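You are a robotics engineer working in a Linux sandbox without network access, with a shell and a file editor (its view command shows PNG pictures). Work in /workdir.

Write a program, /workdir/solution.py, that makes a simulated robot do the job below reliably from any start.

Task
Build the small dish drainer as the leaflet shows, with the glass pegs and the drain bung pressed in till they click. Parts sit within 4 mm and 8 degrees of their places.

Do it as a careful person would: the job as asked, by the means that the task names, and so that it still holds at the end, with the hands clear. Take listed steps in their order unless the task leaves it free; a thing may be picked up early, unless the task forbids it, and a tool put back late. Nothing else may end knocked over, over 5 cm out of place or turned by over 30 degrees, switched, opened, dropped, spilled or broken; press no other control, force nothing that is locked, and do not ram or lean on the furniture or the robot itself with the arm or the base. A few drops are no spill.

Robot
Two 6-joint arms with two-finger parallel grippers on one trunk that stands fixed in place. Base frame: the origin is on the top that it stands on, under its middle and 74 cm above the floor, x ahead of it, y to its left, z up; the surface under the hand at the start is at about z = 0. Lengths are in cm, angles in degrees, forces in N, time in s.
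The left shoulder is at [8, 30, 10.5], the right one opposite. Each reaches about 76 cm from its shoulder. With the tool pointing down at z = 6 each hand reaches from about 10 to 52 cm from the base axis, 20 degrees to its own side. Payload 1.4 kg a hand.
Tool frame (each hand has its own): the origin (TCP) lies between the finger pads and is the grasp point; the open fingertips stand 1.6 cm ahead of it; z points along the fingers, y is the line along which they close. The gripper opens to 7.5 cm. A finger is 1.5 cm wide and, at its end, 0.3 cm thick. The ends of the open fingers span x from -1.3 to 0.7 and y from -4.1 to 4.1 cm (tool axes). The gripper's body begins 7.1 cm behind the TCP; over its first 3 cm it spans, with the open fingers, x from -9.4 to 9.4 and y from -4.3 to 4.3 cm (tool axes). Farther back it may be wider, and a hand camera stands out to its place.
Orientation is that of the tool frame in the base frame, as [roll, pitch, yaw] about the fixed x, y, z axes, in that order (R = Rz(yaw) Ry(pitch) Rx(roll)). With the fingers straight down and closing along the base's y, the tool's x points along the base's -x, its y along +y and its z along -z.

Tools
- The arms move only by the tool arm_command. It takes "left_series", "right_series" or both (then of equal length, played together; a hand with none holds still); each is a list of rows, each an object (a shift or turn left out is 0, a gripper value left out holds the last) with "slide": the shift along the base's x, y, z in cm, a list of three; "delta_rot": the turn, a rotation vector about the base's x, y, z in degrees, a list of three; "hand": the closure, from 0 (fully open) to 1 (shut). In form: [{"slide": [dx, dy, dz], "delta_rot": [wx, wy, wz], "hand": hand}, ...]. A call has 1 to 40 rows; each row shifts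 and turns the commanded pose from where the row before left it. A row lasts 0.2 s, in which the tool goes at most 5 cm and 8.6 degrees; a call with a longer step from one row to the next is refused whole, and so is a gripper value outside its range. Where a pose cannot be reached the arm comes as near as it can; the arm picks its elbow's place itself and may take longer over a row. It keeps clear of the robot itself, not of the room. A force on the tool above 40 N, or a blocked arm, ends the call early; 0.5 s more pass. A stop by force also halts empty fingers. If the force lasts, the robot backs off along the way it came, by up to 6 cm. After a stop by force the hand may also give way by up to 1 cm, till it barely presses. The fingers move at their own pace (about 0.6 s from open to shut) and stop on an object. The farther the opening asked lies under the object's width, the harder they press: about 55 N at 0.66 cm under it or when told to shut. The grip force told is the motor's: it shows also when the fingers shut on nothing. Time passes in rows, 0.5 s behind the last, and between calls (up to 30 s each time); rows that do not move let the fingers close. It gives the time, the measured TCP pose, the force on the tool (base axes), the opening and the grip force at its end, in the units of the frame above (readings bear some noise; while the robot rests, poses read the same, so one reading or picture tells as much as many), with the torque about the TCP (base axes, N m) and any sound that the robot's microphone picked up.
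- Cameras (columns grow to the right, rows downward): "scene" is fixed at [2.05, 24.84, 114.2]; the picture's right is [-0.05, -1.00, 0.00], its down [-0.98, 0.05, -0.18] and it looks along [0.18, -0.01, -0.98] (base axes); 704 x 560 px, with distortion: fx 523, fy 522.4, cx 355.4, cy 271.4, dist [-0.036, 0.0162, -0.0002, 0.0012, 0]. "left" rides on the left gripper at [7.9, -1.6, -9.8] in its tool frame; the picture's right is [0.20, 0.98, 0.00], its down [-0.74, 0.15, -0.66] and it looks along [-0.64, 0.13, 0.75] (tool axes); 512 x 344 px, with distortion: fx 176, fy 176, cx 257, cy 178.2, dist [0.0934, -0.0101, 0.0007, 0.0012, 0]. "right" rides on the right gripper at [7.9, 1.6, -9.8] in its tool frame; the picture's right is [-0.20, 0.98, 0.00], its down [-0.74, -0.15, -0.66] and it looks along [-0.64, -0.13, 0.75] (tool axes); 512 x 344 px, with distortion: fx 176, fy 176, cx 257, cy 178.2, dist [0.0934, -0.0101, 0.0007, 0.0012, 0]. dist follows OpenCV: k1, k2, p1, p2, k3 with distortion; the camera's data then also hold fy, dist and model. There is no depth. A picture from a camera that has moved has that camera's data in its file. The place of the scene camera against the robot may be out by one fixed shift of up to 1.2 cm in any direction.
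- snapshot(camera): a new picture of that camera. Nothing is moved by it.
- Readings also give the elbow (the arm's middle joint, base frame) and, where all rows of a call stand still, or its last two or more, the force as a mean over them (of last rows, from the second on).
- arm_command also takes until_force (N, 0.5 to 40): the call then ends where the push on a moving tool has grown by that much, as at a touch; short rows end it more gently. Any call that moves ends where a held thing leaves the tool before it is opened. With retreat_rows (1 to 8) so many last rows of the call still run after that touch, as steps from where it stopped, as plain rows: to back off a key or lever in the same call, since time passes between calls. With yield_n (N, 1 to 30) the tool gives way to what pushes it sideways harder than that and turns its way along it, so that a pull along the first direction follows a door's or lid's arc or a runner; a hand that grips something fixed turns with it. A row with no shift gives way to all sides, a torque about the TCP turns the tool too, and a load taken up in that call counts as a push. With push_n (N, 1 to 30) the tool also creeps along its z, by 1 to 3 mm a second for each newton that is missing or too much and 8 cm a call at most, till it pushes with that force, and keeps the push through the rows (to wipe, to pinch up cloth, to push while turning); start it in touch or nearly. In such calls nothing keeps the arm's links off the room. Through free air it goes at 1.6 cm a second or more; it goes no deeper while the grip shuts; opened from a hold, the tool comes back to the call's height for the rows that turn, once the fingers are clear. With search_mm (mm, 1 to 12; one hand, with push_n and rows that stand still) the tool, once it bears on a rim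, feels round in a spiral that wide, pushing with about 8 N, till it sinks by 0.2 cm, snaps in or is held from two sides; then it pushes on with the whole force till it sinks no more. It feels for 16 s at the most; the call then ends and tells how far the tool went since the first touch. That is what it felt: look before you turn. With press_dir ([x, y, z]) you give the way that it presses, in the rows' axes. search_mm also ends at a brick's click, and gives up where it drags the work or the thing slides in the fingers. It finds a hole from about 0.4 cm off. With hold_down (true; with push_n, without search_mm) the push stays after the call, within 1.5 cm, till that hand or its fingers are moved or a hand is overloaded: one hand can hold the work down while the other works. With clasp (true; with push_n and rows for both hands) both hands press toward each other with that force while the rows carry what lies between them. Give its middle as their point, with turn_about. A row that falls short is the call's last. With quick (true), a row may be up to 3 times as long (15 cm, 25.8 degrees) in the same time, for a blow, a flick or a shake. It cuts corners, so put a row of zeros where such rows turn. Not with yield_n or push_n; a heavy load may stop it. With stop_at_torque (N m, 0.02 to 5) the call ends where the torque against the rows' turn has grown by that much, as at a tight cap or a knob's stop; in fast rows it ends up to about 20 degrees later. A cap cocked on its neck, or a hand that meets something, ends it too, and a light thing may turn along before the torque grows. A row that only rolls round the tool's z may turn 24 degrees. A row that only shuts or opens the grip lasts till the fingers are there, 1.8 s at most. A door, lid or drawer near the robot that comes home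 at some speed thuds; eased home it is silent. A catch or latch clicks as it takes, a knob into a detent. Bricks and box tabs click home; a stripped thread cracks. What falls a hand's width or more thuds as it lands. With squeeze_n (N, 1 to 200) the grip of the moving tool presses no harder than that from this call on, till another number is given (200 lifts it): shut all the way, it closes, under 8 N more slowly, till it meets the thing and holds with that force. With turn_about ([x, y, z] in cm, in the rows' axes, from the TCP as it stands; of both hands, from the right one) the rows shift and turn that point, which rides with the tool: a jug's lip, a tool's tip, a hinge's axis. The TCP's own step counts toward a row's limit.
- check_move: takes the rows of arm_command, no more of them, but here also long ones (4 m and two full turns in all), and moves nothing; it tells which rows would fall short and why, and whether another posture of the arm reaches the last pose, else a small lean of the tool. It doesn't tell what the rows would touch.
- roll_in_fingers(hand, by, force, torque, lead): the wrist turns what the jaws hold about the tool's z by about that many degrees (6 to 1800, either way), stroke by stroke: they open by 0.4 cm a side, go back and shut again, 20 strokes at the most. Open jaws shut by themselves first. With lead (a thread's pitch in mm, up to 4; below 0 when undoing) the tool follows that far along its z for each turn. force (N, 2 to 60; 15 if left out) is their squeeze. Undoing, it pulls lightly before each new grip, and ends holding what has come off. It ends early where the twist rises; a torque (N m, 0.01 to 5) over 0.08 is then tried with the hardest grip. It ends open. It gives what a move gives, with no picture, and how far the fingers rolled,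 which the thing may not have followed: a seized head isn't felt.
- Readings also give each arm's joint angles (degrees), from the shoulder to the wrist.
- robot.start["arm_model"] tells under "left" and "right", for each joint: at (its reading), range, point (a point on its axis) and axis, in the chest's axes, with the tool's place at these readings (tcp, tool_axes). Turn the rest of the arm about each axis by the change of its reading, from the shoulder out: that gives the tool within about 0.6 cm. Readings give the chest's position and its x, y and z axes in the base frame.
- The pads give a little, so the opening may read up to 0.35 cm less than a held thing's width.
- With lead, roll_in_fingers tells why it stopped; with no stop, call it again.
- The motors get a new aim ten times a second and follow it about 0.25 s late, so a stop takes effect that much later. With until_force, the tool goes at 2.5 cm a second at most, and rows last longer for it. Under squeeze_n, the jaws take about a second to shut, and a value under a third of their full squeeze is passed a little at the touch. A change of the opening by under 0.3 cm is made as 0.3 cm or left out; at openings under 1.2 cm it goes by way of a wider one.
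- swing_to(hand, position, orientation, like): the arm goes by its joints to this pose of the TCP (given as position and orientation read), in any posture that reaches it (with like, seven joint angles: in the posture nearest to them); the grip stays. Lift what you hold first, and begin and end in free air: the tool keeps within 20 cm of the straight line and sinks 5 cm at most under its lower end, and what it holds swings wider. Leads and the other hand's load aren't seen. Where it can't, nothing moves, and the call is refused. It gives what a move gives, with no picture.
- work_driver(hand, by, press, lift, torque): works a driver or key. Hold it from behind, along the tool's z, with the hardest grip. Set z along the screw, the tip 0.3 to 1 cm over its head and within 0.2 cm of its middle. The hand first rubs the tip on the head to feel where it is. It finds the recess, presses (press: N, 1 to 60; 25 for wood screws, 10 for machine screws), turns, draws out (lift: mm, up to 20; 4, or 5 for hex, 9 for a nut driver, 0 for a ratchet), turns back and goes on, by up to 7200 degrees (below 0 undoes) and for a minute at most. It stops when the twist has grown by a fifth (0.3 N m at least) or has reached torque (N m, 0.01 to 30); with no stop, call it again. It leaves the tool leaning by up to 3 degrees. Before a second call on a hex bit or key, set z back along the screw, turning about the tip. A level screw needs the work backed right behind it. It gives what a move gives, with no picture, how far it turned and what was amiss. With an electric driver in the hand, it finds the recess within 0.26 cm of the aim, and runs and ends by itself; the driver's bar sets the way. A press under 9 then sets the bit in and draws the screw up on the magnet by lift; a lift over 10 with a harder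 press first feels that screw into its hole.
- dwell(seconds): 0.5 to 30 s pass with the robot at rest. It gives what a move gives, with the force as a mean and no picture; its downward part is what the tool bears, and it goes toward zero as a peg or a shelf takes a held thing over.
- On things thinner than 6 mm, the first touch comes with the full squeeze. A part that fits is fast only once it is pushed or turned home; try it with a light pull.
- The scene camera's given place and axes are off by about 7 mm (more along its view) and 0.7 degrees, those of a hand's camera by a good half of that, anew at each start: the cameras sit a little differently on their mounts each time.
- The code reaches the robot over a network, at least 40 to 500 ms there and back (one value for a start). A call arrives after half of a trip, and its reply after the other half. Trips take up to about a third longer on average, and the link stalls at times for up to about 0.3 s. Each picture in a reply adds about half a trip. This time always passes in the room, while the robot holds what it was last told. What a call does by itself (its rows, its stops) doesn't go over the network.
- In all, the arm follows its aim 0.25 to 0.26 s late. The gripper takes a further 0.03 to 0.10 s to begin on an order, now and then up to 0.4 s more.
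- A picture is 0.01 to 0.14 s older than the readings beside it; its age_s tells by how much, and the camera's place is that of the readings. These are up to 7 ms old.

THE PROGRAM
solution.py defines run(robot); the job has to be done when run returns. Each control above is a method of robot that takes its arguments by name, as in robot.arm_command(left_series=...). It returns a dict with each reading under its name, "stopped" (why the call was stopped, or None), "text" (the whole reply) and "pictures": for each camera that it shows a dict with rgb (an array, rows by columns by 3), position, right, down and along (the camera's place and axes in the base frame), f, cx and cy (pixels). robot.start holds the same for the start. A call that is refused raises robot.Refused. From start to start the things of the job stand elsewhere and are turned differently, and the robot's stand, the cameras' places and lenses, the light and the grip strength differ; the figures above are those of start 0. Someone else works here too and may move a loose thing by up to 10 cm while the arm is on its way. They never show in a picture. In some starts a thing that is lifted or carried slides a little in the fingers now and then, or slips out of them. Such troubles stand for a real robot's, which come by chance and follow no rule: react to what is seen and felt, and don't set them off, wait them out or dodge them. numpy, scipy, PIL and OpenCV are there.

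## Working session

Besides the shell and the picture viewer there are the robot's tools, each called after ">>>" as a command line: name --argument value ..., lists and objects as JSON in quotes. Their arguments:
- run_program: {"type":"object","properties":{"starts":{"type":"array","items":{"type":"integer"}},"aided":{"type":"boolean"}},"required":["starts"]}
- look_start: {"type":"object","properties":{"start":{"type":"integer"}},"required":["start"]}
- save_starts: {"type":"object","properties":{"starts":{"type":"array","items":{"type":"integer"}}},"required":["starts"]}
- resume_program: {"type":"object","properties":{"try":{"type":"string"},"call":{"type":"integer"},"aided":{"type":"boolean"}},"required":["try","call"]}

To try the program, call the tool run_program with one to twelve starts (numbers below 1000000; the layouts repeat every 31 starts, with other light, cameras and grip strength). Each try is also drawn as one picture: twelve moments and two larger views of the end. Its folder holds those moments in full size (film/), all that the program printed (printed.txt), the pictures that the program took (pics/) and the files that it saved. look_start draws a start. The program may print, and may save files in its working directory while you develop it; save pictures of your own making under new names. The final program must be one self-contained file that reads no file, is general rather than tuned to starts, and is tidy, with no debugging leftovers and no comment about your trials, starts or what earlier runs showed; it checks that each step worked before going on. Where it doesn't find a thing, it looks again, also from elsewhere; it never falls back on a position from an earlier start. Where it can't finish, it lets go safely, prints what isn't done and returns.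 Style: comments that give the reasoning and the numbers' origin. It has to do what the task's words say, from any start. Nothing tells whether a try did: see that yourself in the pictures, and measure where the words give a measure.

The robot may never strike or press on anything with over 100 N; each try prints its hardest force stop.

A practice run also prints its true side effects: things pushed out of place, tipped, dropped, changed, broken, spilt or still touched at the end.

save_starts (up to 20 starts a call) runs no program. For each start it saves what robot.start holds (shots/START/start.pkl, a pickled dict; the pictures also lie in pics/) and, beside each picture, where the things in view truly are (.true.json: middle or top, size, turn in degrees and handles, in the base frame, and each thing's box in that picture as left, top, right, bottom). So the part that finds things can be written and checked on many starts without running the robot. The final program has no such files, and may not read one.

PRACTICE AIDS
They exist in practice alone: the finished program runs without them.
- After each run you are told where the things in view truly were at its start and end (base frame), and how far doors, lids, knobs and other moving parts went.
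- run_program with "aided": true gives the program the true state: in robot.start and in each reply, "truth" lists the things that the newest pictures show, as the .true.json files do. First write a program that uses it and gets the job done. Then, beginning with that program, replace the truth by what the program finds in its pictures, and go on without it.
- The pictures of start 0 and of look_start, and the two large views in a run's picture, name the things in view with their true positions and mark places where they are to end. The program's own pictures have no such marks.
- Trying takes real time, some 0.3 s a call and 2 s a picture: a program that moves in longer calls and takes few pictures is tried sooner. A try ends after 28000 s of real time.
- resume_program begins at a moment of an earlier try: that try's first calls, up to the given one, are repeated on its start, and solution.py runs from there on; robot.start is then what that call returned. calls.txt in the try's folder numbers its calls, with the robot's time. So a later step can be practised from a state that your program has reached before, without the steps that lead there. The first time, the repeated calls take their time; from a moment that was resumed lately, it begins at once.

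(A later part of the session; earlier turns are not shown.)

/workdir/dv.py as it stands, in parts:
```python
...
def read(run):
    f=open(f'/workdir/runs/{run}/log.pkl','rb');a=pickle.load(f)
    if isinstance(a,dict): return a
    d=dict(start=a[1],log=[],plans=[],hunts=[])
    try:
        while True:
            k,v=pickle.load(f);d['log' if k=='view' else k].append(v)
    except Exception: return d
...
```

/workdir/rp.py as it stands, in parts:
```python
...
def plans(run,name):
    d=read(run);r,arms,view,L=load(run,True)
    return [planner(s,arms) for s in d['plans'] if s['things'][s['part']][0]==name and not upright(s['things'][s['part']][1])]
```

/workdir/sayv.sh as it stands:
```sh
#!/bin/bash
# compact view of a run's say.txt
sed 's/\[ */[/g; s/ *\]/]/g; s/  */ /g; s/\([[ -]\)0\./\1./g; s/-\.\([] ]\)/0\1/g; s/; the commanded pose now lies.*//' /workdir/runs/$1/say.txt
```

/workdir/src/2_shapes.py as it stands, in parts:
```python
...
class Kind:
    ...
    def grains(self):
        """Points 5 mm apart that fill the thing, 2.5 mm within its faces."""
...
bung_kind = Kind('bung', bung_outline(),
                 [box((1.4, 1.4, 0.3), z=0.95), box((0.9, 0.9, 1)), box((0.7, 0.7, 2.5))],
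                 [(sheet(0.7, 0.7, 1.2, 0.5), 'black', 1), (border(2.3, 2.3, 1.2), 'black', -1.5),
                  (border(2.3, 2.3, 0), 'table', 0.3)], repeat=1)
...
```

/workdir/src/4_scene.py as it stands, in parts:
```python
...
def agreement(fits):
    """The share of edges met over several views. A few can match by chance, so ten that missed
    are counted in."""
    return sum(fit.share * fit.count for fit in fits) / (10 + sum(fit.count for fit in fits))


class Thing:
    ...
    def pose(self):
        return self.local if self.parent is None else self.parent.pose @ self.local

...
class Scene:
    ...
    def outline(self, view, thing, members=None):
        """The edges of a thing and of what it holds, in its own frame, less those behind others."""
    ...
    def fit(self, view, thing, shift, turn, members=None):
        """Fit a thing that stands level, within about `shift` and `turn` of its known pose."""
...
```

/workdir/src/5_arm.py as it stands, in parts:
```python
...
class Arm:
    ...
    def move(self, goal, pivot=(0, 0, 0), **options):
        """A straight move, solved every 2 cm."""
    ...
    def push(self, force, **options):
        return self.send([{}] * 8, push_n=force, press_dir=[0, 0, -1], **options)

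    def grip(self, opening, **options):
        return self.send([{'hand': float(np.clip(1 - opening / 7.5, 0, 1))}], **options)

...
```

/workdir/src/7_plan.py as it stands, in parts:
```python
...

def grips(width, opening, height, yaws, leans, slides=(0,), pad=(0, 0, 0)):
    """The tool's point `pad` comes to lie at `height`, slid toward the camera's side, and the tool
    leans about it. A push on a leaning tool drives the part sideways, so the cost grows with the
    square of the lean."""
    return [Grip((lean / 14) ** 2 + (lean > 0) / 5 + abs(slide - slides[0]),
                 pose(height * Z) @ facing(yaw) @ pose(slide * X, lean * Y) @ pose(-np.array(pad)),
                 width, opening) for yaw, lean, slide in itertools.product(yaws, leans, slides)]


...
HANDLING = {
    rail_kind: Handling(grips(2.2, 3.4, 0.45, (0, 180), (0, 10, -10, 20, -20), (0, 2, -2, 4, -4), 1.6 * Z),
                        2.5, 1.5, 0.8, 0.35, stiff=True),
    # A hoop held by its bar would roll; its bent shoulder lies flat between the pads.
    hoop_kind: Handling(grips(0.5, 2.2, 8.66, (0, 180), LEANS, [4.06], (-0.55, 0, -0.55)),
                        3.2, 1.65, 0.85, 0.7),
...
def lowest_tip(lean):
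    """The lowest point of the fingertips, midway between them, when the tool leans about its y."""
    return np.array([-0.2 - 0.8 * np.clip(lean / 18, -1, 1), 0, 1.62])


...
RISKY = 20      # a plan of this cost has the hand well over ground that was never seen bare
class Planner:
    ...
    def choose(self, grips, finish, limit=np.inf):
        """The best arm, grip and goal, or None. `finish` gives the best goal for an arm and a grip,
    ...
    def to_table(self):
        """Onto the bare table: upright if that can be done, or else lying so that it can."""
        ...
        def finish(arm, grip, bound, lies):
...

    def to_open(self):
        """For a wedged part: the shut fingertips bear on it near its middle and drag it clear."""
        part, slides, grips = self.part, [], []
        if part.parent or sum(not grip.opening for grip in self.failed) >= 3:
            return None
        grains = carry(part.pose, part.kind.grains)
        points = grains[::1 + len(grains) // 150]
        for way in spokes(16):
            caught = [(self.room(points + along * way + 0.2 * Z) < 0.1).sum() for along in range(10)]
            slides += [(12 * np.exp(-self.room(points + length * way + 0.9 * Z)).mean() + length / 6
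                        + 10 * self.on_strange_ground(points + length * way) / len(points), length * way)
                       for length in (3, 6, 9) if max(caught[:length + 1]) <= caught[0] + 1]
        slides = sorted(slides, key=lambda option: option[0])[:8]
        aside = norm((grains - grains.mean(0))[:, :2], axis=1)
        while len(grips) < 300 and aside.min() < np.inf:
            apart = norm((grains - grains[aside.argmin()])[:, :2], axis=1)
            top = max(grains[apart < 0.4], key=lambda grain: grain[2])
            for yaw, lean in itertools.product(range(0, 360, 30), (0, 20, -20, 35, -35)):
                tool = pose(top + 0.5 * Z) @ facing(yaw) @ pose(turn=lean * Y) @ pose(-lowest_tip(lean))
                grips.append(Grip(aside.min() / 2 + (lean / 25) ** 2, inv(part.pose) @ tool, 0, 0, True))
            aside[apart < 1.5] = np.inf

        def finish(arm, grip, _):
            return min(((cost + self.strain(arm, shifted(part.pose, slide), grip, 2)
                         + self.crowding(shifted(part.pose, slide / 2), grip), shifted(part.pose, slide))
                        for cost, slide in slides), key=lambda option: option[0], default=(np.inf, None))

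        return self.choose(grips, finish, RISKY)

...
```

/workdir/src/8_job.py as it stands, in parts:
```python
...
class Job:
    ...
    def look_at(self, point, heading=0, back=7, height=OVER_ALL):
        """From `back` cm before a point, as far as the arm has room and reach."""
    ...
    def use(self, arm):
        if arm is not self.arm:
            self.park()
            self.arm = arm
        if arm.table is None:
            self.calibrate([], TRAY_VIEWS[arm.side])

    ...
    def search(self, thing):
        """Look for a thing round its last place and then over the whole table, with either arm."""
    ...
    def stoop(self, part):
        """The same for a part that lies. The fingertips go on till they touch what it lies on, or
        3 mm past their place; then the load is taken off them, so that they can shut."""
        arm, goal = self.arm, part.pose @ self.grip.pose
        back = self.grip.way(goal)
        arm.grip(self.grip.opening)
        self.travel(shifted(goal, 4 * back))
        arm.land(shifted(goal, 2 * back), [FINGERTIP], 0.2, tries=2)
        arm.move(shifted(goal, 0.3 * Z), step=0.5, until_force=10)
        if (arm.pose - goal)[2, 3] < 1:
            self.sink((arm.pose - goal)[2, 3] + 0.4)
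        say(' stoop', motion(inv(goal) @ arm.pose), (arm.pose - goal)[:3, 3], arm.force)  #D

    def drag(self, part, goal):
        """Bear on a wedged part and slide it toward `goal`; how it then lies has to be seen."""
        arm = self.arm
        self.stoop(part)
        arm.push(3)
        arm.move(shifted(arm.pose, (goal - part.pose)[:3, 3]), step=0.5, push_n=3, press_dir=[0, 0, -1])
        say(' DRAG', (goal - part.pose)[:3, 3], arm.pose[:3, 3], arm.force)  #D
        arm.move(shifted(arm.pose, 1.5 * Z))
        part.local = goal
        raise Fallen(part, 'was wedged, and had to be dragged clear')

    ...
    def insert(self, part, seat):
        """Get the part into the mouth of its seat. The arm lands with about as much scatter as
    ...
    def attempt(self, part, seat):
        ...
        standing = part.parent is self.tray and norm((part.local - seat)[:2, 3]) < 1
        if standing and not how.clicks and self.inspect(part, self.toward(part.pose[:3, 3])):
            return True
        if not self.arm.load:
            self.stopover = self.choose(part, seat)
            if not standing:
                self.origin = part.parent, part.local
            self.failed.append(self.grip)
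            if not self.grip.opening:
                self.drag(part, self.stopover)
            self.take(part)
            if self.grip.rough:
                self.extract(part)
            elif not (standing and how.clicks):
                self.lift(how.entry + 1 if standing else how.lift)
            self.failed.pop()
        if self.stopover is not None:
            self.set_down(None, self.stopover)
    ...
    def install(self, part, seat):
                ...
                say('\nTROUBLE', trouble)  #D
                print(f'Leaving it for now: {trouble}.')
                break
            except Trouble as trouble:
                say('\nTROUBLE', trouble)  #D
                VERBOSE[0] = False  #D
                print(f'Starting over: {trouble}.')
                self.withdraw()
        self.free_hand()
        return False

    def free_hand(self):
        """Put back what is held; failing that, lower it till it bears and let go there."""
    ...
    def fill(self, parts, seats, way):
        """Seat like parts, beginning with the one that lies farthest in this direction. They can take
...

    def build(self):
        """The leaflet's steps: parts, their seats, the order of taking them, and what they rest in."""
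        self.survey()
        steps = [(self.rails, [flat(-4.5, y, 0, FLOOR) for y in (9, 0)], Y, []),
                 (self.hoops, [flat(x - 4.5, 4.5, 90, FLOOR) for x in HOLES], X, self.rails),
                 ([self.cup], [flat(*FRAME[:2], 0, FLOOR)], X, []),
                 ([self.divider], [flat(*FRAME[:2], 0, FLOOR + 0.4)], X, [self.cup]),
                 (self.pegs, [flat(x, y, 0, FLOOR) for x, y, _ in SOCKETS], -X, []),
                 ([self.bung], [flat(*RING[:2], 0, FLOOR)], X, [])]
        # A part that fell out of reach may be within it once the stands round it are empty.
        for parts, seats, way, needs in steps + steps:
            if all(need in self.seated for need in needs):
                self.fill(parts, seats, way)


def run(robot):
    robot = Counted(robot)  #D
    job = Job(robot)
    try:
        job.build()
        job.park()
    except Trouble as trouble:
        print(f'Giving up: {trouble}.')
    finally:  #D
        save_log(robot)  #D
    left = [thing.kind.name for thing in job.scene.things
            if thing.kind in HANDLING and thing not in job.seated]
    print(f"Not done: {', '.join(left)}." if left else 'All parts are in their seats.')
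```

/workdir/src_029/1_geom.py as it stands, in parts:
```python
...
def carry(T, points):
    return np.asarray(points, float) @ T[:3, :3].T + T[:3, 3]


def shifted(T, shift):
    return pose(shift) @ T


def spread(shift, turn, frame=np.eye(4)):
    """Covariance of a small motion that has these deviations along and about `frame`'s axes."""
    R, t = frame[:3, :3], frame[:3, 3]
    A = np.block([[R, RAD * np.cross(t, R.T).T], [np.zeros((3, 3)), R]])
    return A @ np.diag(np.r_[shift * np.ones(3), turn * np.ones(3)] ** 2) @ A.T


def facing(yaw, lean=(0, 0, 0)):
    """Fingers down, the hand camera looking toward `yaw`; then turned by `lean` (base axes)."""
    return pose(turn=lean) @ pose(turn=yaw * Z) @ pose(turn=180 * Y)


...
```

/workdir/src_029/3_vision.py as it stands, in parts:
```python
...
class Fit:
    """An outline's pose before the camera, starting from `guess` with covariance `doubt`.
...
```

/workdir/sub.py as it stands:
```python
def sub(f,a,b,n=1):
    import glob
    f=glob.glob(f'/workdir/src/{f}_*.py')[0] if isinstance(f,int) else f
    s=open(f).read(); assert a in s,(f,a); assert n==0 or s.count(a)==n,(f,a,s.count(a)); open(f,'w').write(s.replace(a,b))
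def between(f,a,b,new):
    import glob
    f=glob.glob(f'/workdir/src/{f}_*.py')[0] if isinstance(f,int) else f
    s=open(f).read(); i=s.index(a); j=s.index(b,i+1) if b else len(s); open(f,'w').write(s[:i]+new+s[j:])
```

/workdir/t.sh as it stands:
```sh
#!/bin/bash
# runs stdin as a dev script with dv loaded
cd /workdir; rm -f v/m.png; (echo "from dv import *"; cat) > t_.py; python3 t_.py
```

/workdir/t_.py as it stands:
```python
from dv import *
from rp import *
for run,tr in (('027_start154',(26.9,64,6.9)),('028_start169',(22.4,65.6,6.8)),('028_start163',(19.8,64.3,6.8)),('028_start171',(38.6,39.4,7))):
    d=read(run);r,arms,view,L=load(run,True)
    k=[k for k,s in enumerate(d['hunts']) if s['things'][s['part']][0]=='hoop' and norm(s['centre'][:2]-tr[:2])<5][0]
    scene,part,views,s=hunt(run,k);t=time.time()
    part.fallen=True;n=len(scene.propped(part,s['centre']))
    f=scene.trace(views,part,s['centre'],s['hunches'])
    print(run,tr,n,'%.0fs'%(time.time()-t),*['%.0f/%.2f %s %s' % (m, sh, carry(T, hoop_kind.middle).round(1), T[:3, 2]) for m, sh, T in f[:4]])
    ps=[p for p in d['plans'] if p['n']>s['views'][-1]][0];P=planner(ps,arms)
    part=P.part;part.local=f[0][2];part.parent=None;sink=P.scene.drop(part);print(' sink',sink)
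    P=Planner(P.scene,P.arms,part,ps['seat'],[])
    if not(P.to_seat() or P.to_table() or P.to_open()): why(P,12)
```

```bash
cd /workdir; cat > falls.py <<'E'
import glob,re,sys
for kind in sys.argv[2:]:
  print('##',kind)
  for f in sorted(glob.glob(f'runs/{sys.argv[1]}_*/say.txt')):
    s=re.sub(r'\[ +','[',re.sub(r' +',' ',open(f).read()))
    B=s.split('\n== ')[1:];skip=-1
    for i,b in enumerate(B):
        if i>skip and b.startswith(kind) and re.search(kind+' (was dropped|slipped)',b):
            j=i+1;ev=[]
            while j<len(B) and B[j].startswith(kind) and not B[j].startswith(kind+' 0'):
                t=re.findall(r'TROUBLE (.*)',B[j]);t=t[0] if t else 'ok'
                ev.append('D' if 'wedged' in t else 'M' if 'between' in t else 'S' if 'slipped' in t else 'X' if 'neither' in t else 'N' if 'not found' in t else 'o' if t=='ok' else '?');j+=1
            skip=j-1
            l=re.findall(r'(LIES .*|HOME \w+)',B[i+1]) if i+1<len(B) else ''
            d=re.findall(r'DROP \w+ (\d) (.*?\])',b)
            end=open(f.replace('say','printed')).read().strip().split('\n')[-1]
            print(f[5:17],d[0][0] if d else 'REAL',*l[:1],''.join(ev),'FAILED' if 'Not done' in end and kind in end else '' if 'All' in end or 'Not done' in end else 'cut')
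E
python3 falls.py '02[2-8]' rail cup peg bung; grep -h 'slipped' runs/0{16,17,18,19,20,21,22,23,26,29}_*/printed.txt | sort | uniq -c; ls runs | grep -cE '^0(16|17|18|19|20|21|22|23|26|29)_'
```

```text
## rail
023_start34/ REAL o 
023_start52/ REAL ?????? FAILED
025_start63/ 0 LIES [45.35 12.36 0.98] [-0.03 0.01 1. ] sink -0.00 o 
025_start69/ 2 LIES [32.01 35.7 1.93] [-1. 0. 0.04] sink 0.10 X FAILED
025_start69/ 0 LIES [44.62 16.24 0.96] [-0.04 0. 1. ] sink -0.00 o FAILED
026_start111 REAL LIES [42.59 48.11 0.89] [-0.02 -0. 1. ] sink 0.10 o 
026_start112 REAL LIES [29.15 34.35 2.6 ] [0.06 0.05 1. ] sink 0.10 o 
027_start124 2 LIES [29.04 35.63 3.26] [0.02 0. 1. ] sink 1.50 o 
027_start125 0 LIES [42.46 48.25 0.95] [-0.03 -0.01 1. ] sink -0.10 o cut
027_start125 1 LIES [42.15 12.75 1. ] [-0.03 0.01 1. ] sink -0.10 o cut
027_start132 0 LIES [43.8 16.7 0.92] [-0.04 0. 1. ] sink -0.00 o 
027_start136 1 LIES [44.15 44.39 0.96] [-0. -0.01 1. ] sink -0.00 o 
027_start140 2 LIES [34.02 12.05 1.95] [1. -0.01 0. ] sink 0.10 oooooooX 
027_start146 2 LIES [33.62 35.49 1.96] [-0.99 0.15 0.01] sink 0.20 oo 
027_start151 REAL LIES [31.61 35.93 1.98] [-1. -0.04 0.02] sink 0.10 oo 
027_start151 0 LIES [40.67 15.88 1.25] [1. -0.03 0.01] sink -0.10 oSoo 
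027_start153 0 LIES [44.74 25.8 0.93] [-0.01 0. 1. ] sink -0.00 o 
027_start154 2 HOME base o 
028_start160 2 LIES [28.44 42.45 1.97] [-0.97 0.21 0.07] sink 0.20 oo 
028_start162 1 LIES [40.89 24.04 0.89] [-0.01 0. 1. ] sink -0.00 o 
028_start164 1 LIES [41.75 48.32 1.32] [-1. -0. 0.01] sink -0.20 oo 
028_start168 REAL LIES [40.78 51.3 1.36] [0.96 0.28 0.05] sink -0.10 oDDoo 
028_start168 0 LIES [42.93 19.53 1.15] [1. 0.09 0.01] sink -0.10 oSoSo 
028_start169 2 HOME base o 
028_start170 1 LIES [30.66 38.46 3.41] [0. -0.03 1. ] sink -0.10 o 
## cup
027_start124 1 HOME base o 
027_start125 1 LIES [24.77 10.8 4.68] [-0.49 0.83 0.27] sink -0.00 oo cut
027_start132 0 LIES [21.21 6.47 4.41] [-0.01 0.01 1. ] sink -0.20 o 
027_start140 2 HOME base o 
027_start146 2 LIES [28.01 16.61 5.91] [0.11 -0.01 0.99] sink -0.30 o 
027_start150 1 LIES [29.42 -3.48 6.22] [-0. -0. 1.] sink -0.00 o 
027_start152 1 LIES [30.12 10.21 3.74] [-0.22 0.95 -0.23] sink -1.00 MMMMMMMo cut
027_start154 1 LIES [23.28 -1.17 4.08] [0.2 0.91 -0.36] sink -1.00 MMMMMMMMM 
028_start160 0 LIES [21.37 10.4 4.43] [-0.01 0.01 1. ] sink -0.20 o 
028_start162 0 LIES [20.79 4.36 4.48] [-0.01 0.01 1. ] sink -0.20 o 
028_start164 1 LIES [16.59 -4.14 2.64] [-0.45 -0.89 0.01] sink -1.00 MMMMMMMMM FAILED
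028_start169 1 LIES [25.49 3.19 5.87] [-0.15 0.39 0.91] sink -0.10 oo 
028_start170 REAL LIES [23.65 1.51 3. ] [-0.16 -0.99 0.01] sink -0.20 MMMMMMMMM FAILED
028_start170 REAL LIES [39.65 16.31 4.95] [0.1 0.99 0.01] sink -0.20 MMMM FAILED
028_start171 2 LIES [31.71 -7.64 6.26] [-0. -0. 1.] sink -0.00 o 
## peg
025_start63/ 2 LIES [21.56 40.93 5.53] [0.54 0.19 0.82] sink 0.50 oo FAILED
025_start69/ 1 LIES [16.18 33.38 2.39] [-0.68 -0.71 0.15] sink -0.10 ooo FAILED
025_start69/ 0 LIES [33.78 6.85 5.55] [-0.02 0.02 1. ] sink -1.00 o FAILED
027_start132 1 LIES [26.19 7.16 0.85] [-1. -0.03 -0.02] sink -1.00 oo FAILED
027_start132 0 LIES [36.49 -5.24 1.87] [0.47 -0.86 -0.21] sink -0.70 ooMooMoo FAILED
027_start136 1 LIES [22.04 32.66 2.61] [-0.98 -0.12 -0.15] sink -0.20 X FAILED
027_start140 2 LIES [19.47 22.89 7.43] [-0. 0. 1.] sink -0.10 o FAILED
027_start146 2 HOME base o FAILED
027_start150 1 LIES [30.71 8.46 3.14] [0.96 -0.28 -0. ] sink -1.00 o?oo FAILED
027_start151 2 LIES [19. 54.62 1.62] [0.16 0.95 -0.28] sink -1.00 ooo FAILED
027_start153 1 LIES [22.51 28.13 2.81] [-0.95 -0.21 -0.23] sink -0.10 ooo FAILED
027_start154 1 LIES [32.2 27.85 3.62] [-1. 0.08 0.04] sink -0.40 oo FAILED
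028_start166 1 LIES [23.04 18.77 2.4 ] [-0.52 0.84 -0.16] sink -0.00 o???????? FAILED
028_start169 1 LIES [26.47 -0.28 0.79] [-0.98 0.19 -0.01] sink -1.00 ooMSMS?N FAILED
028_start170 1 LIES [25.07 50.54 2.35] [-0.09 -0.99 -0.1 ] sink -0.40 oooo FAILED
## bung
023_start51/ REAL S????? FAILED
025_start63/ 0 LIES [17.57 -5.03 1.74] [-0.49 0.72 0.5 ] sink -0.50 oo 
025_start69/ 0 LIES [6.44 4.95 1.2 ] [-0.88 0.18 -0.43] sink -0.70 ooooooo 
027_start124 0 LIES [10.6 -3.22 1.29] [0.02 -0.01 1. ] sink -0.10 o 
027_start132 0 LIES [8.23 -8.63 1.3 ] [0.01 0.01 1. ] sink -0.30 o 
027_start136 1 LIES [21.87 30.8 2.49] [0.91 0.42 0.09] sink -1.00 X FAILED
027_start146 1 LIES [15.49 17.81 2.13] [-0.1 0.06 0.99] sink 0.60 ???X FAILED
027_start150 1 LIES [21.38 -5.79 2.12] [0.16 -0.4 -0.9 ] sink -0.30 X FAILED
027_start151 2 LIES [14.13 15.56 3.37] [0.29 -0.89 0.35] sink -0.00 MX FAILED
027_start153 1 LIES [28.42 6.65 1.9 ] [-0.02 -0.02 1. ] sink -0.60 ?X FAILED
027_start154 0 LIES [8.8 5.14 1.34] [0.68 0.55 0.48] sink -0.40 oo 
028_start160 0 LIES [10.35 9. 1.16] [-0.02 -0.86 -0.51] sink -0.40 MoDDDX FAILED
028_start161 0 LIES [15.17 -5.02 1.31] [0. 0.03 1. ] sink -0.00 o 
028_start162 1 LIES [8.13 1.93 1.15] [-0.34 -0.78 -0.52] sink -0.50 DX FAILED
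028_start163 2 LIES [19.71 13.77 2.22] [-0.16 -0.96 0.22] sink -0.30 oMDoo 
028_start164 0 LIES [17.61 -18.32 1.22] [-0.76 0.44 -0.48] sink -0.40 ooo 
028_start165 1 LIES [22.82 24.46 2.14] [-0.41 0.77 0.49] sink 0.10 ooo 
028_start166 1 LIES [13.2 -22.16 1.14] [-0.13 0.83 -0.54] sink -0.50 ????????? FAILED
028_start167 0 LIES [7.39 -2.94 1.2 ] [-0.43 0.77 -0.48] sink -0.30 DDDX FAILED
028_start168 1 LIES [17.95 -14.37 1.16] [-0.09 0.86 -0.5 ] sink -0.30 MMooo 
028_start170 0 LIES [11.33 -2.85 1.26] [0. 0.02 1. ] sink 0.10 o 
028_start171 1 LIES [33.88 -22.32 1.15] [0.38 -0.01 -0.92] sink -1.00 Dooo 
      1 Giving up: the hoop slipped out of the fingers while the hoop was being put back.
      2 Starting over: the bung slipped out of the fingers.
      1 Starting over: the cup slipped out of the fingers.
      4 Starting over: the hoop slipped out of the fingers.
      5 Starting over: the rail slipped out of the fingers.
      2 it slipped out of the fingers
84
```

```bash
cd /workdir; cat > /tmp/e.py <<'E'
import sys; sys.path.insert(0,'/workdir')
from sub import *
sub(7,"""def grips(width, opening""","""class Drag(Grip):
    \"\"\"A hold that only slides a fallen part along.\"\"\"


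def grips(width, opening""")
between(7,"    def to_open(self):","        grains = carry(part.pose","""    def to_open(self):
        \"\"\"For a wedged part: the shut fingertips bear on it near its middle and drag it clear. The
        bung would roll from under them, so they close loosely round it, at any turn.\"\"\"
        part, slides, holds = self.part, [], []
        if part.parent or sum(isinstance(grip, Drag) for grip in self.failed) >= 3:
            return None
""")
between(7,"        while len(grips) < 300","        def finish(arm, grip, _):","""        while len(holds) < 5 and aside.min() < np.inf:
            apart = norm((grains - grains[aside.argmin()])[:, :2], axis=1)
            top = max(grains[apart < 0.4], key=lambda grain: grain[2])
            holds.append((aside.min() / 2, top + 0.5 * Z, 0, 0))
            aside[apart < 1.5] = np.inf
        if part.kind is bung_kind:
            holds = [(0, carry(part.pose, part.kind.middle) - 0.6 * Z, 2.4, 4.3)]
        drags = []
        for (cost, point, *gap), yaw, lean in itertools.product(holds, range(0, 360, 30), (0, 20, -20, 35, -35)):
            tool = pose(point) @ facing(yaw) @ pose(turn=lean * Y) @ pose(-lowest_tip(lean))
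            drags.append(Drag(cost + (lean / 25) ** 2, inv(part.pose) @ tool, *gap, rough=True))

""")
sub(7,"return self.choose(grips, finish, RISKY)","return self.choose(drags, finish, RISKY)")
sub(8,"            if not self.grip.opening:\n","            if isinstance(self.grip, Drag):\n")
sub(8,"""        self.stoop(part)
        arm.push(3)
""","""        self.stoop(part)
        arm.grip(self.grip.width)
        arm.push(3)
""")
sub(8,"""        arm.move(shifted(arm.pose, 1.5 * Z))
        part.local = goal
""","""        arm.grip(self.grip.opening)
        arm.move(shifted(arm.pose, 1.5 * Z))
        part.refuted.append(part.pose)
        part.local = goal
""")
sub(8,"""        self.free_hand()
        return False
""","""        self.free_hand()
        part.missing |= part.fallen     # the work on the others may move it
        return False
""")
between(8,"        # A part that fell out of reach may","def run(robot)","""        # A part that fell out of reach may be within it once the stands round it are empty.
        for _ in range(2):
            for parts, seats, way, needs in steps:
                if all(need in self.seated for need in needs):
                    self.fill(parts, seats, way)
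            if self.review():
                return


""")
sub(8,"""    def build(self):""","""    def review(self):
        \"\"\"Whether all is done. Later work may have upset a part that merely stands in its seat, so
        one that no longer shows there counts as not done, and gets a closer look in its next turn.\"\"\"
        self.use(min(self.arms, key=lambda arm: norm(arm.shoulder - self.tray.pose[:3, 3])))
        TAG[0] = 'review'  #D
        views = [self.look_at(carry(self.tray.pose, (x, 2, 0)), heading, 5)
                 for x, heading in ((-10, 48), (-10, -48), (2, -48), (12, -48), (12, 48))]
        trays = [inv(view.camera) @ self.scene.fit(view, self.tray, 0.2, 0.5, self.groundwork).seen for view in views]
        for part in [*self.hoops, self.cup, self.divider]:
            if part in self.seated:
                share = agreement([Fit(view, self.scene.outline(view, part), tray @ part.local, spread(0.1, (2, 1, 1)))
                                   for view, tray in zip(views, trays)])
                say(' review %s %.2f' % (part.kind.name, share))  #D
                if share < 0.4:
                    self.seated.remove(part)
        return not self.left

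    @property
    def left(self):
        return [thing.kind.name for thing in self.scene.things if thing.kind in HANDLING and thing not in self.seated]

    def build(self):""")
sub(8,"""    left = [thing.kind.name for thing in job.scene.things
            if thing.kind in HANDLING and thing not in job.seated]
    print(f"Not done: {', '.join(left)}." if left else 'All parts are in their seats.')""","""    print(f"Not done: {', '.join(job.left)}." if job.left else 'All parts are in their seats.')""")
E
python3 /tmp/e.py; ./t.sh <<'E'
from rp import *
for run in ('028_start160','028_start162','028_start167','027_start136','027_start150'):
    try: Ps=plans(run,'bung')
    except Exception as e: print(run,e);continue
    print(run,len(Ps))
    for P in Ps[:4]:
        P.failed=[];print('part',carry(P.part.pose,bung_kind.middle),P.part.pose[:3,2]);P.to_table();print('   drag:',end='');P.to_open() or print()
E
./sayv.sh 028_start160 | awk '/DROP bung/{f=1} f' | grep -E '^==|TROUBLE|DRAG|LIES| plan|SET|BARRED|stoop' | cut -c1-150 | head -50
```

```text
028_start160 11
part [10.35  9.    1.16] [-0.02 -0.86 -0.51]
 plan 5.4 left grip 1.5 axis [ 0.01  0.31 -0.95] to [13.55 -6.05  0.75] [-0.44 -0.76  0.48] [-0.33 -0.58 -0.75]
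   drag: plan 1.1 left grip 0.0 axis [-0. -0. -1.] to [ 8.72 12.57  1.8 ] [-0.02 -0.86 -0.51] [-0. -0. -1.]
part [10.35  9.    1.16] [-0.02 -0.86 -0.51]
 plan 3.4 right grip 1.2 axis [ 0.01  0.31 -0.95] to [14.95 -3.55  0.75] [-0.76  0.44  0.48] [-0.58  0.33 -0.75]
   drag: plan 1.1 right grip 0.0 axis [ 0.  0. -1.] to [12.05 12.57  1.8 ] [-0.02 -0.86 -0.51] [ 0.  0. -1.]
part [10.4   9.3   0.21] [-0.03 -0.88 -0.47]
 plan 4.7 right grip 1.5 axis [ 0.01  0.31 -0.95] to [14.95 -3.55  0.75] [-0.76  0.44  0.48] [-0.54  0.31 -0.78]
   drag:
part [12.8  -2.43  0.02] [-0.77  0.43 -0.47]
   drag:
028_start162 3
part [8.13 1.93 1.15] [-0.34 -0.78 -0.52]
   drag: plan 3.3 left grip 2.0 axis [-0.57  0.   -0.82] to [11.04  4.58  1.81] [-0.34 -0.78 -0.52] [-0.57  0.   -0.82]
part [ 5.43 -1.32  0.93] [ 0.87  0.46 -0.19]
   drag:
part [ 5.43 -1.32  0.93] [ 0.87  0.46 -0.19]
   drag:
028_start167 7
part [ 7.39 -2.94  1.2 ] [-0.43  0.77 -0.48]
   drag: plan 6.0 right grip 2.0 axis [-0.5   0.29 -0.82] to [ 7.34 -6.84  1.8 ] [-0.43  0.77 -0.48] [-0.5   0.29 -0.82]
part [ 7.39 -2.94  1.2 ] [-0.43  0.77 -0.48]
   drag: plan 4.0 right grip 2.0 axis [-0.5   0.29 -0.82] to [ 7.34 -6.84  1.8 ] [-0.43  0.77 -0.48] [-0.5   0.29 -0.82]
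part [ 6.77 -2.4   1.27] [-0.46  0.81 -0.35]
   drag: plan 8.0 right grip 2.0 axis [-0.5   0.29 -0.82] to [ 7.93 -6.36  1.71] [-0.46  0.81 -0.35] [-0.5   0.29 -0.82]
part [ 6.75 -2.32  1.13] [-0.38  0.79 -0.49]
   drag: plan 8.2 right grip 2.0 axis [-0.5   0.29 -0.82] to [ 7.81 -6.25  1.74] [-0.38  0.79 -0.49] [-0.5   0.29 -0.82]
027_start136 2
part [21.87 30.8   2.49] [0.91 0.42 0.09]
   drag: plan 16.8 left grip 0.6 axis [-0.   -0.34 -0.94] to [21.91 24.4   2.39] [0.91 0.42 0.09] [-0.   -0.34 -0.94]
part [21.87 30.8   2.49] [0.91 0.42 0.09]
   drag: plan 16.8 left grip 0.6 axis [-0.   -0.34 -0.94] to [21.91 24.4   2.39] [0.91 0.42 0.09] [-0.   -0.34 -0.94]
027_start150 2
part [21.38 -5.79  2.12] [ 0.16 -0.4  -0.9 ]
   drag: plan 5.0 left grip 0.0 axis [-0. -0. -1.] to [18.23 -4.71  3.24] [ 0.16 -0.4  -0.9 ] [-0. -0. -1.]
part [21.38 -5.79  2.12] [ 0.16 -0.4  -0.9 ]
   drag: plan 5.2 left grip 0.0 axis [-0. -0. -1.] to [18.23 -4.71  3.24] [ 0.16 -0.4  -0.9 ] [-0. -0. -1.]
TROUBLE the bung was dropped
== bung 1 516
 LIES [10.35 9. 1.16] [-.02 -.86 -.51] sink -.40
 BARRED left [10.37 9.58 2.96] [.01 .31 -.95]
 plan 5.4 right grip 1.2 axis [.01 .31 -.95] to [14.95 -3.55 .75] [-.76 .44 .48] [-.58 .33 -.75]
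 plan 3.4 right grip 1.2 axis [.01 .31 -.95] to [14.95 -3.55 .75] [-.76 .44 .48] [-.58 .33 -.75]
 stoop [-.13 -.03 -.1 .19 .05 -.21] [.03 .09 .13] [-1.1 -2.8 .]
TROUBLE the bung was not between the fingers, which shut to 2.65 cm
== bung 2 549
 LIES [10.4 9.3 .21] [-.03 -.88 -.47] sink -1.00
 plan 4.7 right grip 1.5 axis [.01 .31 -.95] to [14.95 -3.55 .75] [-.76 .44 .48] [-.54 .31 -.78]
 stoop [.01 -.1 .22 .15 .02 .23] [.1 .06 -.21] [-.3 . .7]
 SET [2.34 -.47 1. -.16 -.95 .95] [-.9 -.7 2.3]
== bung 3 584
 LIES [12.8 -2.43 .02] [-.77 .43 -.47] sink -1.00
 BARRED right [9.87 -2.3 2.94] [0 . -1.]
 plan 1.1 right grip .0 axis [0 . -1.] to [11.27 -1.3 .6] [-.77 .43 -.47] [0 . -1.]
 stoop [.46 .25 -1.11 -.51 1.36 .38] [-.25 -.46 1.11] [-.2 -1.7 -.3]
 DRAG [-2.49 1.67 .] [10.34 -1.62 3.62] [.3 .3 .6]
TROUBLE the bung was wedged, and had to be dragged clear
== bung 4 613
 LIES [11.72 -2.05 1.34] [.27 .01 -.96] sink -.30
 plan 1.1 right grip .0 axis [. . -1.] to [9.71 -4.55 2.54] [.27 .01 -.96] [. . -1.]
 stoop [-.04 -.02 .42 -.01 -.1 -.36] [.02 .04 -.42] [-.2 -.1 .9]
 DRAG [-1.67 -2.49 .] [10.56 -4.37 4.13] [1.9 1.9 3.7]
TROUBLE the bung was wedged, and had to be dragged clear
== bung 5 641
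 LIES [10.53 -4.11 1.36] [.24 .1 -.96] sink -.40
 plan 1.1 right grip .0 axis [0 . -1.] to [9.64 -7.18 2.56] [.24 .1 -.96] [0 . -1.]
 stoop [.04 .05 .43 .11 -.09 -.26] [-.05 -.04 -.43] [-.7 .3 .6]
 DRAG [-.59 -2.94 .] [10.24 -6.74 4.18] [.7 2.8 2.9]
TROUBLE the bung was wedged, and had to be dragged clear
== bung 6 669
 LIES [10.17 -6.44 1.35] [.16 .11 -.98] sink -.30
TROUBLE neither arm can take the bung as it lies
== bung 0 684
 plan 1.1 right grip .0 axis [. . -1.] to [8.3 -9.08 2.58] [.16 .11 -.98] [. . -1.]
 stoop [.04 .03 .41 -.01 .19 .25] [-.03 -.04 -.41] [.2 -1. .1]
 DRAG [-1.67 -2.49 .] [8.91 -8.69 4.17] [1.8 1.5 2.9]
TROUBLE the bung was wedged, and had to be dragged clear
== bung 1 698
 LIES [8.85 -8.51 1.31] [-.02 .07 -1.] sink -.20
 plan 1.1 right grip .0 axis [. . -1.] to [11.82 -8.01 2.55] [-.02 .07 -1.] [. . -1.]
 stoop [.18 -.03 .26 -.32 .11 .25] [-.06 -.17 -.26] [.4 -.1 .9]
 DRAG [2.94 .59 .] [10.78 -8.46 4.15] [-2.6 -1.7 3.2]
TROUBLE the bung was wedged, and had to be dragged clear
== bung 2 727
 LIES [10.99 -8.18 1.3] [.03 .01 -1.] sink -.20
 plan 1.1 right grip .0 axis [. . -1.] to [9.29 -5.69 2.55] [.03 .01 -1.] [. . -1.]
 stoop [-.03 -.01 .27 -.04 .29 -.05] [.01 .03 -.27] [.5 .9 .8]
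```

```bash
cd /workdir && cmp solution.py runs/029_start1000/solution.py && echo same && wc solution.py && ls src src_029 && diff -r src src_029 | head -300
```

```text
same
  2317  14826 116526 solution.py
src:
1_geom.py
2_shapes.py
3_vision.py
4_scene.py
5_arm.py
6_calib.py
7_plan.py
8_job.py
dev.py

src_029:
1_geom.py
2_shapes.py
3_vision.py
4_scene.py
5_arm.py
6_calib.py
7_plan.py
8_job.py
dev.py
diff -r src/4_scene.py src_029/4_scene.py
306,316d305
<     def propped(self, hoop, centre):
<         """Poses in which a hoop leans on another one near `centre`. Colour does not find it there:
<         its bar is in line with the other's, and its legs mirror the wood."""
<         found = []
<         for other, lean in itertools.product(self.placed(), np.outer((-1, 1), range(22, 80, 8)).flat):
<             if other.kind is hoop_kind and not other.fallen and norm((other.pose[:3, 3] - centre)[:2]) < 9:
<                 hoop.local = other.pose @ pose((0, (BAR + 0.6) * np.sin(lean * RAD), 3.5), lean * X)
<                 sink = self.drop(hoop, 5)
<                 found += [shifted(hoop.local, -sink * Z)] * bool(0 <= sink < 5)
<         return found
< 
351,352d339
<         for T in self.propped(part, centre) if kind is hoop_kind else ():
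<             consider(T)
diff -r src/7_plan.py src_029/7_plan.py
33,36d32
< class Drag(Grip):
<     """A hold that only slides a fallen part along."""
< 
< 
333,336c329,331
<         """For a wedged part: the shut fingertips bear on it near its middle and drag it clear. The
<         bung would roll from under them, so they close loosely round it, at any turn."""
<         part, slides, holds = self.part, [], []
<         if part.parent or sum(isinstance(grip, Drag) for grip in self.failed) >= 3:
---
>         """For a wedged part: the shut fingertips bear on it near its middle and drag it clear."""
>         part, slides, grips = self.part, [], []
>         if part.parent or sum(not grip.opening for grip in self.failed) >= 3:
347c342
<         while len(holds) < 5 and aside.min() < np.inf:
---
>         while len(grips) < 300 and aside.min() < np.inf:
350c345,347
<             holds.append((aside.min() / 2, top + 0.5 * Z, 0, 0))
---
>             for yaw, lean in itertools.product(range(0, 360, 30), (0, 20, -20, 35, -35)):
>                 tool = pose(top + 0.5 * Z) @ facing(yaw) @ pose(turn=lean * Y) @ pose(-lowest_tip(lean))
>                 grips.append(Grip(aside.min() / 2 + (lean / 25) ** 2, inv(part.pose) @ tool, 0, 0, True))
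352,357d348
<         if part.kind is bung_kind:
<             holds = [(0, carry(part.pose, part.kind.middle) - 0.6 * Z, 2.4, 4.3)]
<         drags = []
<         for (cost, point, *gap), yaw, lean in itertools.product(holds, range(0, 360, 30), (0, 20, -20, 35, -35)):
<             tool = pose(point) @ facing(yaw) @ pose(turn=lean * Y) @ pose(-lowest_tip(lean))
<             drags.append(Drag(cost + (lean / 25) ** 2, inv(part.pose) @ tool, *gap, rough=True))
364c355
<         return self.choose(drags, finish, RISKY)
---
>         return self.choose(grips, finish, RISKY)
diff -r src/8_job.py src_029/8_job.py
387d386
<         arm.grip(self.grip.width)
391d389
<         arm.grip(self.grip.opening)
393d390
<         part.refuted.append(part.pose)
616c613
<             if isinstance(self.grip, Drag):
---
>             if not self.grip.opening:
668d664
<         part.missing |= part.fallen     # the work on the others may move it
725,745d720
<     def review(self):
<         """Whether all is done. Later work may have upset a part that merely stands in its seat, so
<         one that no longer shows there counts as not done, and gets a closer look in its next turn."""
<         self.use(min(self.arms, key=lambda arm: norm(arm.shoulder - self.tray.pose[:3, 3])))
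<         TAG[0] = 'review'  #D
<         views = [self.look_at(carry(self.tray.pose, (x, 2, 0)), heading, 5)
<                  for x, heading in ((-10, 48), (-10, -48), (2, -48), (12, -48), (12, 48))]
<         trays = [inv(view.camera) @ self.scene.fit(view, self.tray, 0.2, 0.5, self.groundwork).seen for view in views]
<         for part in [*self.hoops, self.cup, self.divider]:
<             if part in self.seated:
<                 share = agreement([Fit(view, self.scene.outline(view, part), tray @ part.local, spread(0.1, (2, 1, 1)))
<                                    for view, tray in zip(views, trays)])
<                 say(' review %s %.2f' % (part.kind.name, share))  #D
<                 if share < 0.4:
<                     self.seated.remove(part)
<         return not self.left
< 
<     @property
<     def left(self):
<         return [thing.kind.name for thing in self.scene.things if thing.kind in HANDLING and thing not in self.seated]
< 
756,761c731,733
<         for _ in range(2):
<             for parts, seats, way, needs in steps:
<                 if all(need in self.seated for need in needs):
<                     self.fill(parts, seats, way)
<             if self.review():
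<                 return
---
>         for parts, seats, way, needs in steps + steps:
>             if all(need in self.seated for need in needs):
>                 self.fill(parts, seats, way)
774c746,748
<     print(f"Not done: {', '.join(job.left)}." if job.left else 'All parts are in their seats.')
---
>     left = [thing.kind.name for thing in job.scene.things
>             if thing.kind in HANDLING and thing not in job.seated]
>     print(f"Not done: {', '.join(left)}." if left else 'All parts are in their seats.')
```

```bash
cd /workdir && cat final.sh build.sh
```

```text
#!/bin/bash
cd /workdir; cat src/[1-9]_*.py | grep -v '#D$' > solution.py
python3 -m py_compile solution.py && wc -l solution.py
grep -nE '\bsay\b|TAG|VERBOSE|CALLS|Counted|\bLOG\b|view\.n\b|truth|pickle|open\(' solution.py
python3 -m pyflakes solution.py 2>&1 | head
awk 'length>112{print FILENAME": "FNR": "length}' solution.py
#!/bin/bash
# build.sh [extra dev files...]: concatenates the sources into solution.py
cd /workdir; cat src/[1-9]_*.py "$@" > solution.py; python3 -m py_compile solution.py && wc -l solution.py
```

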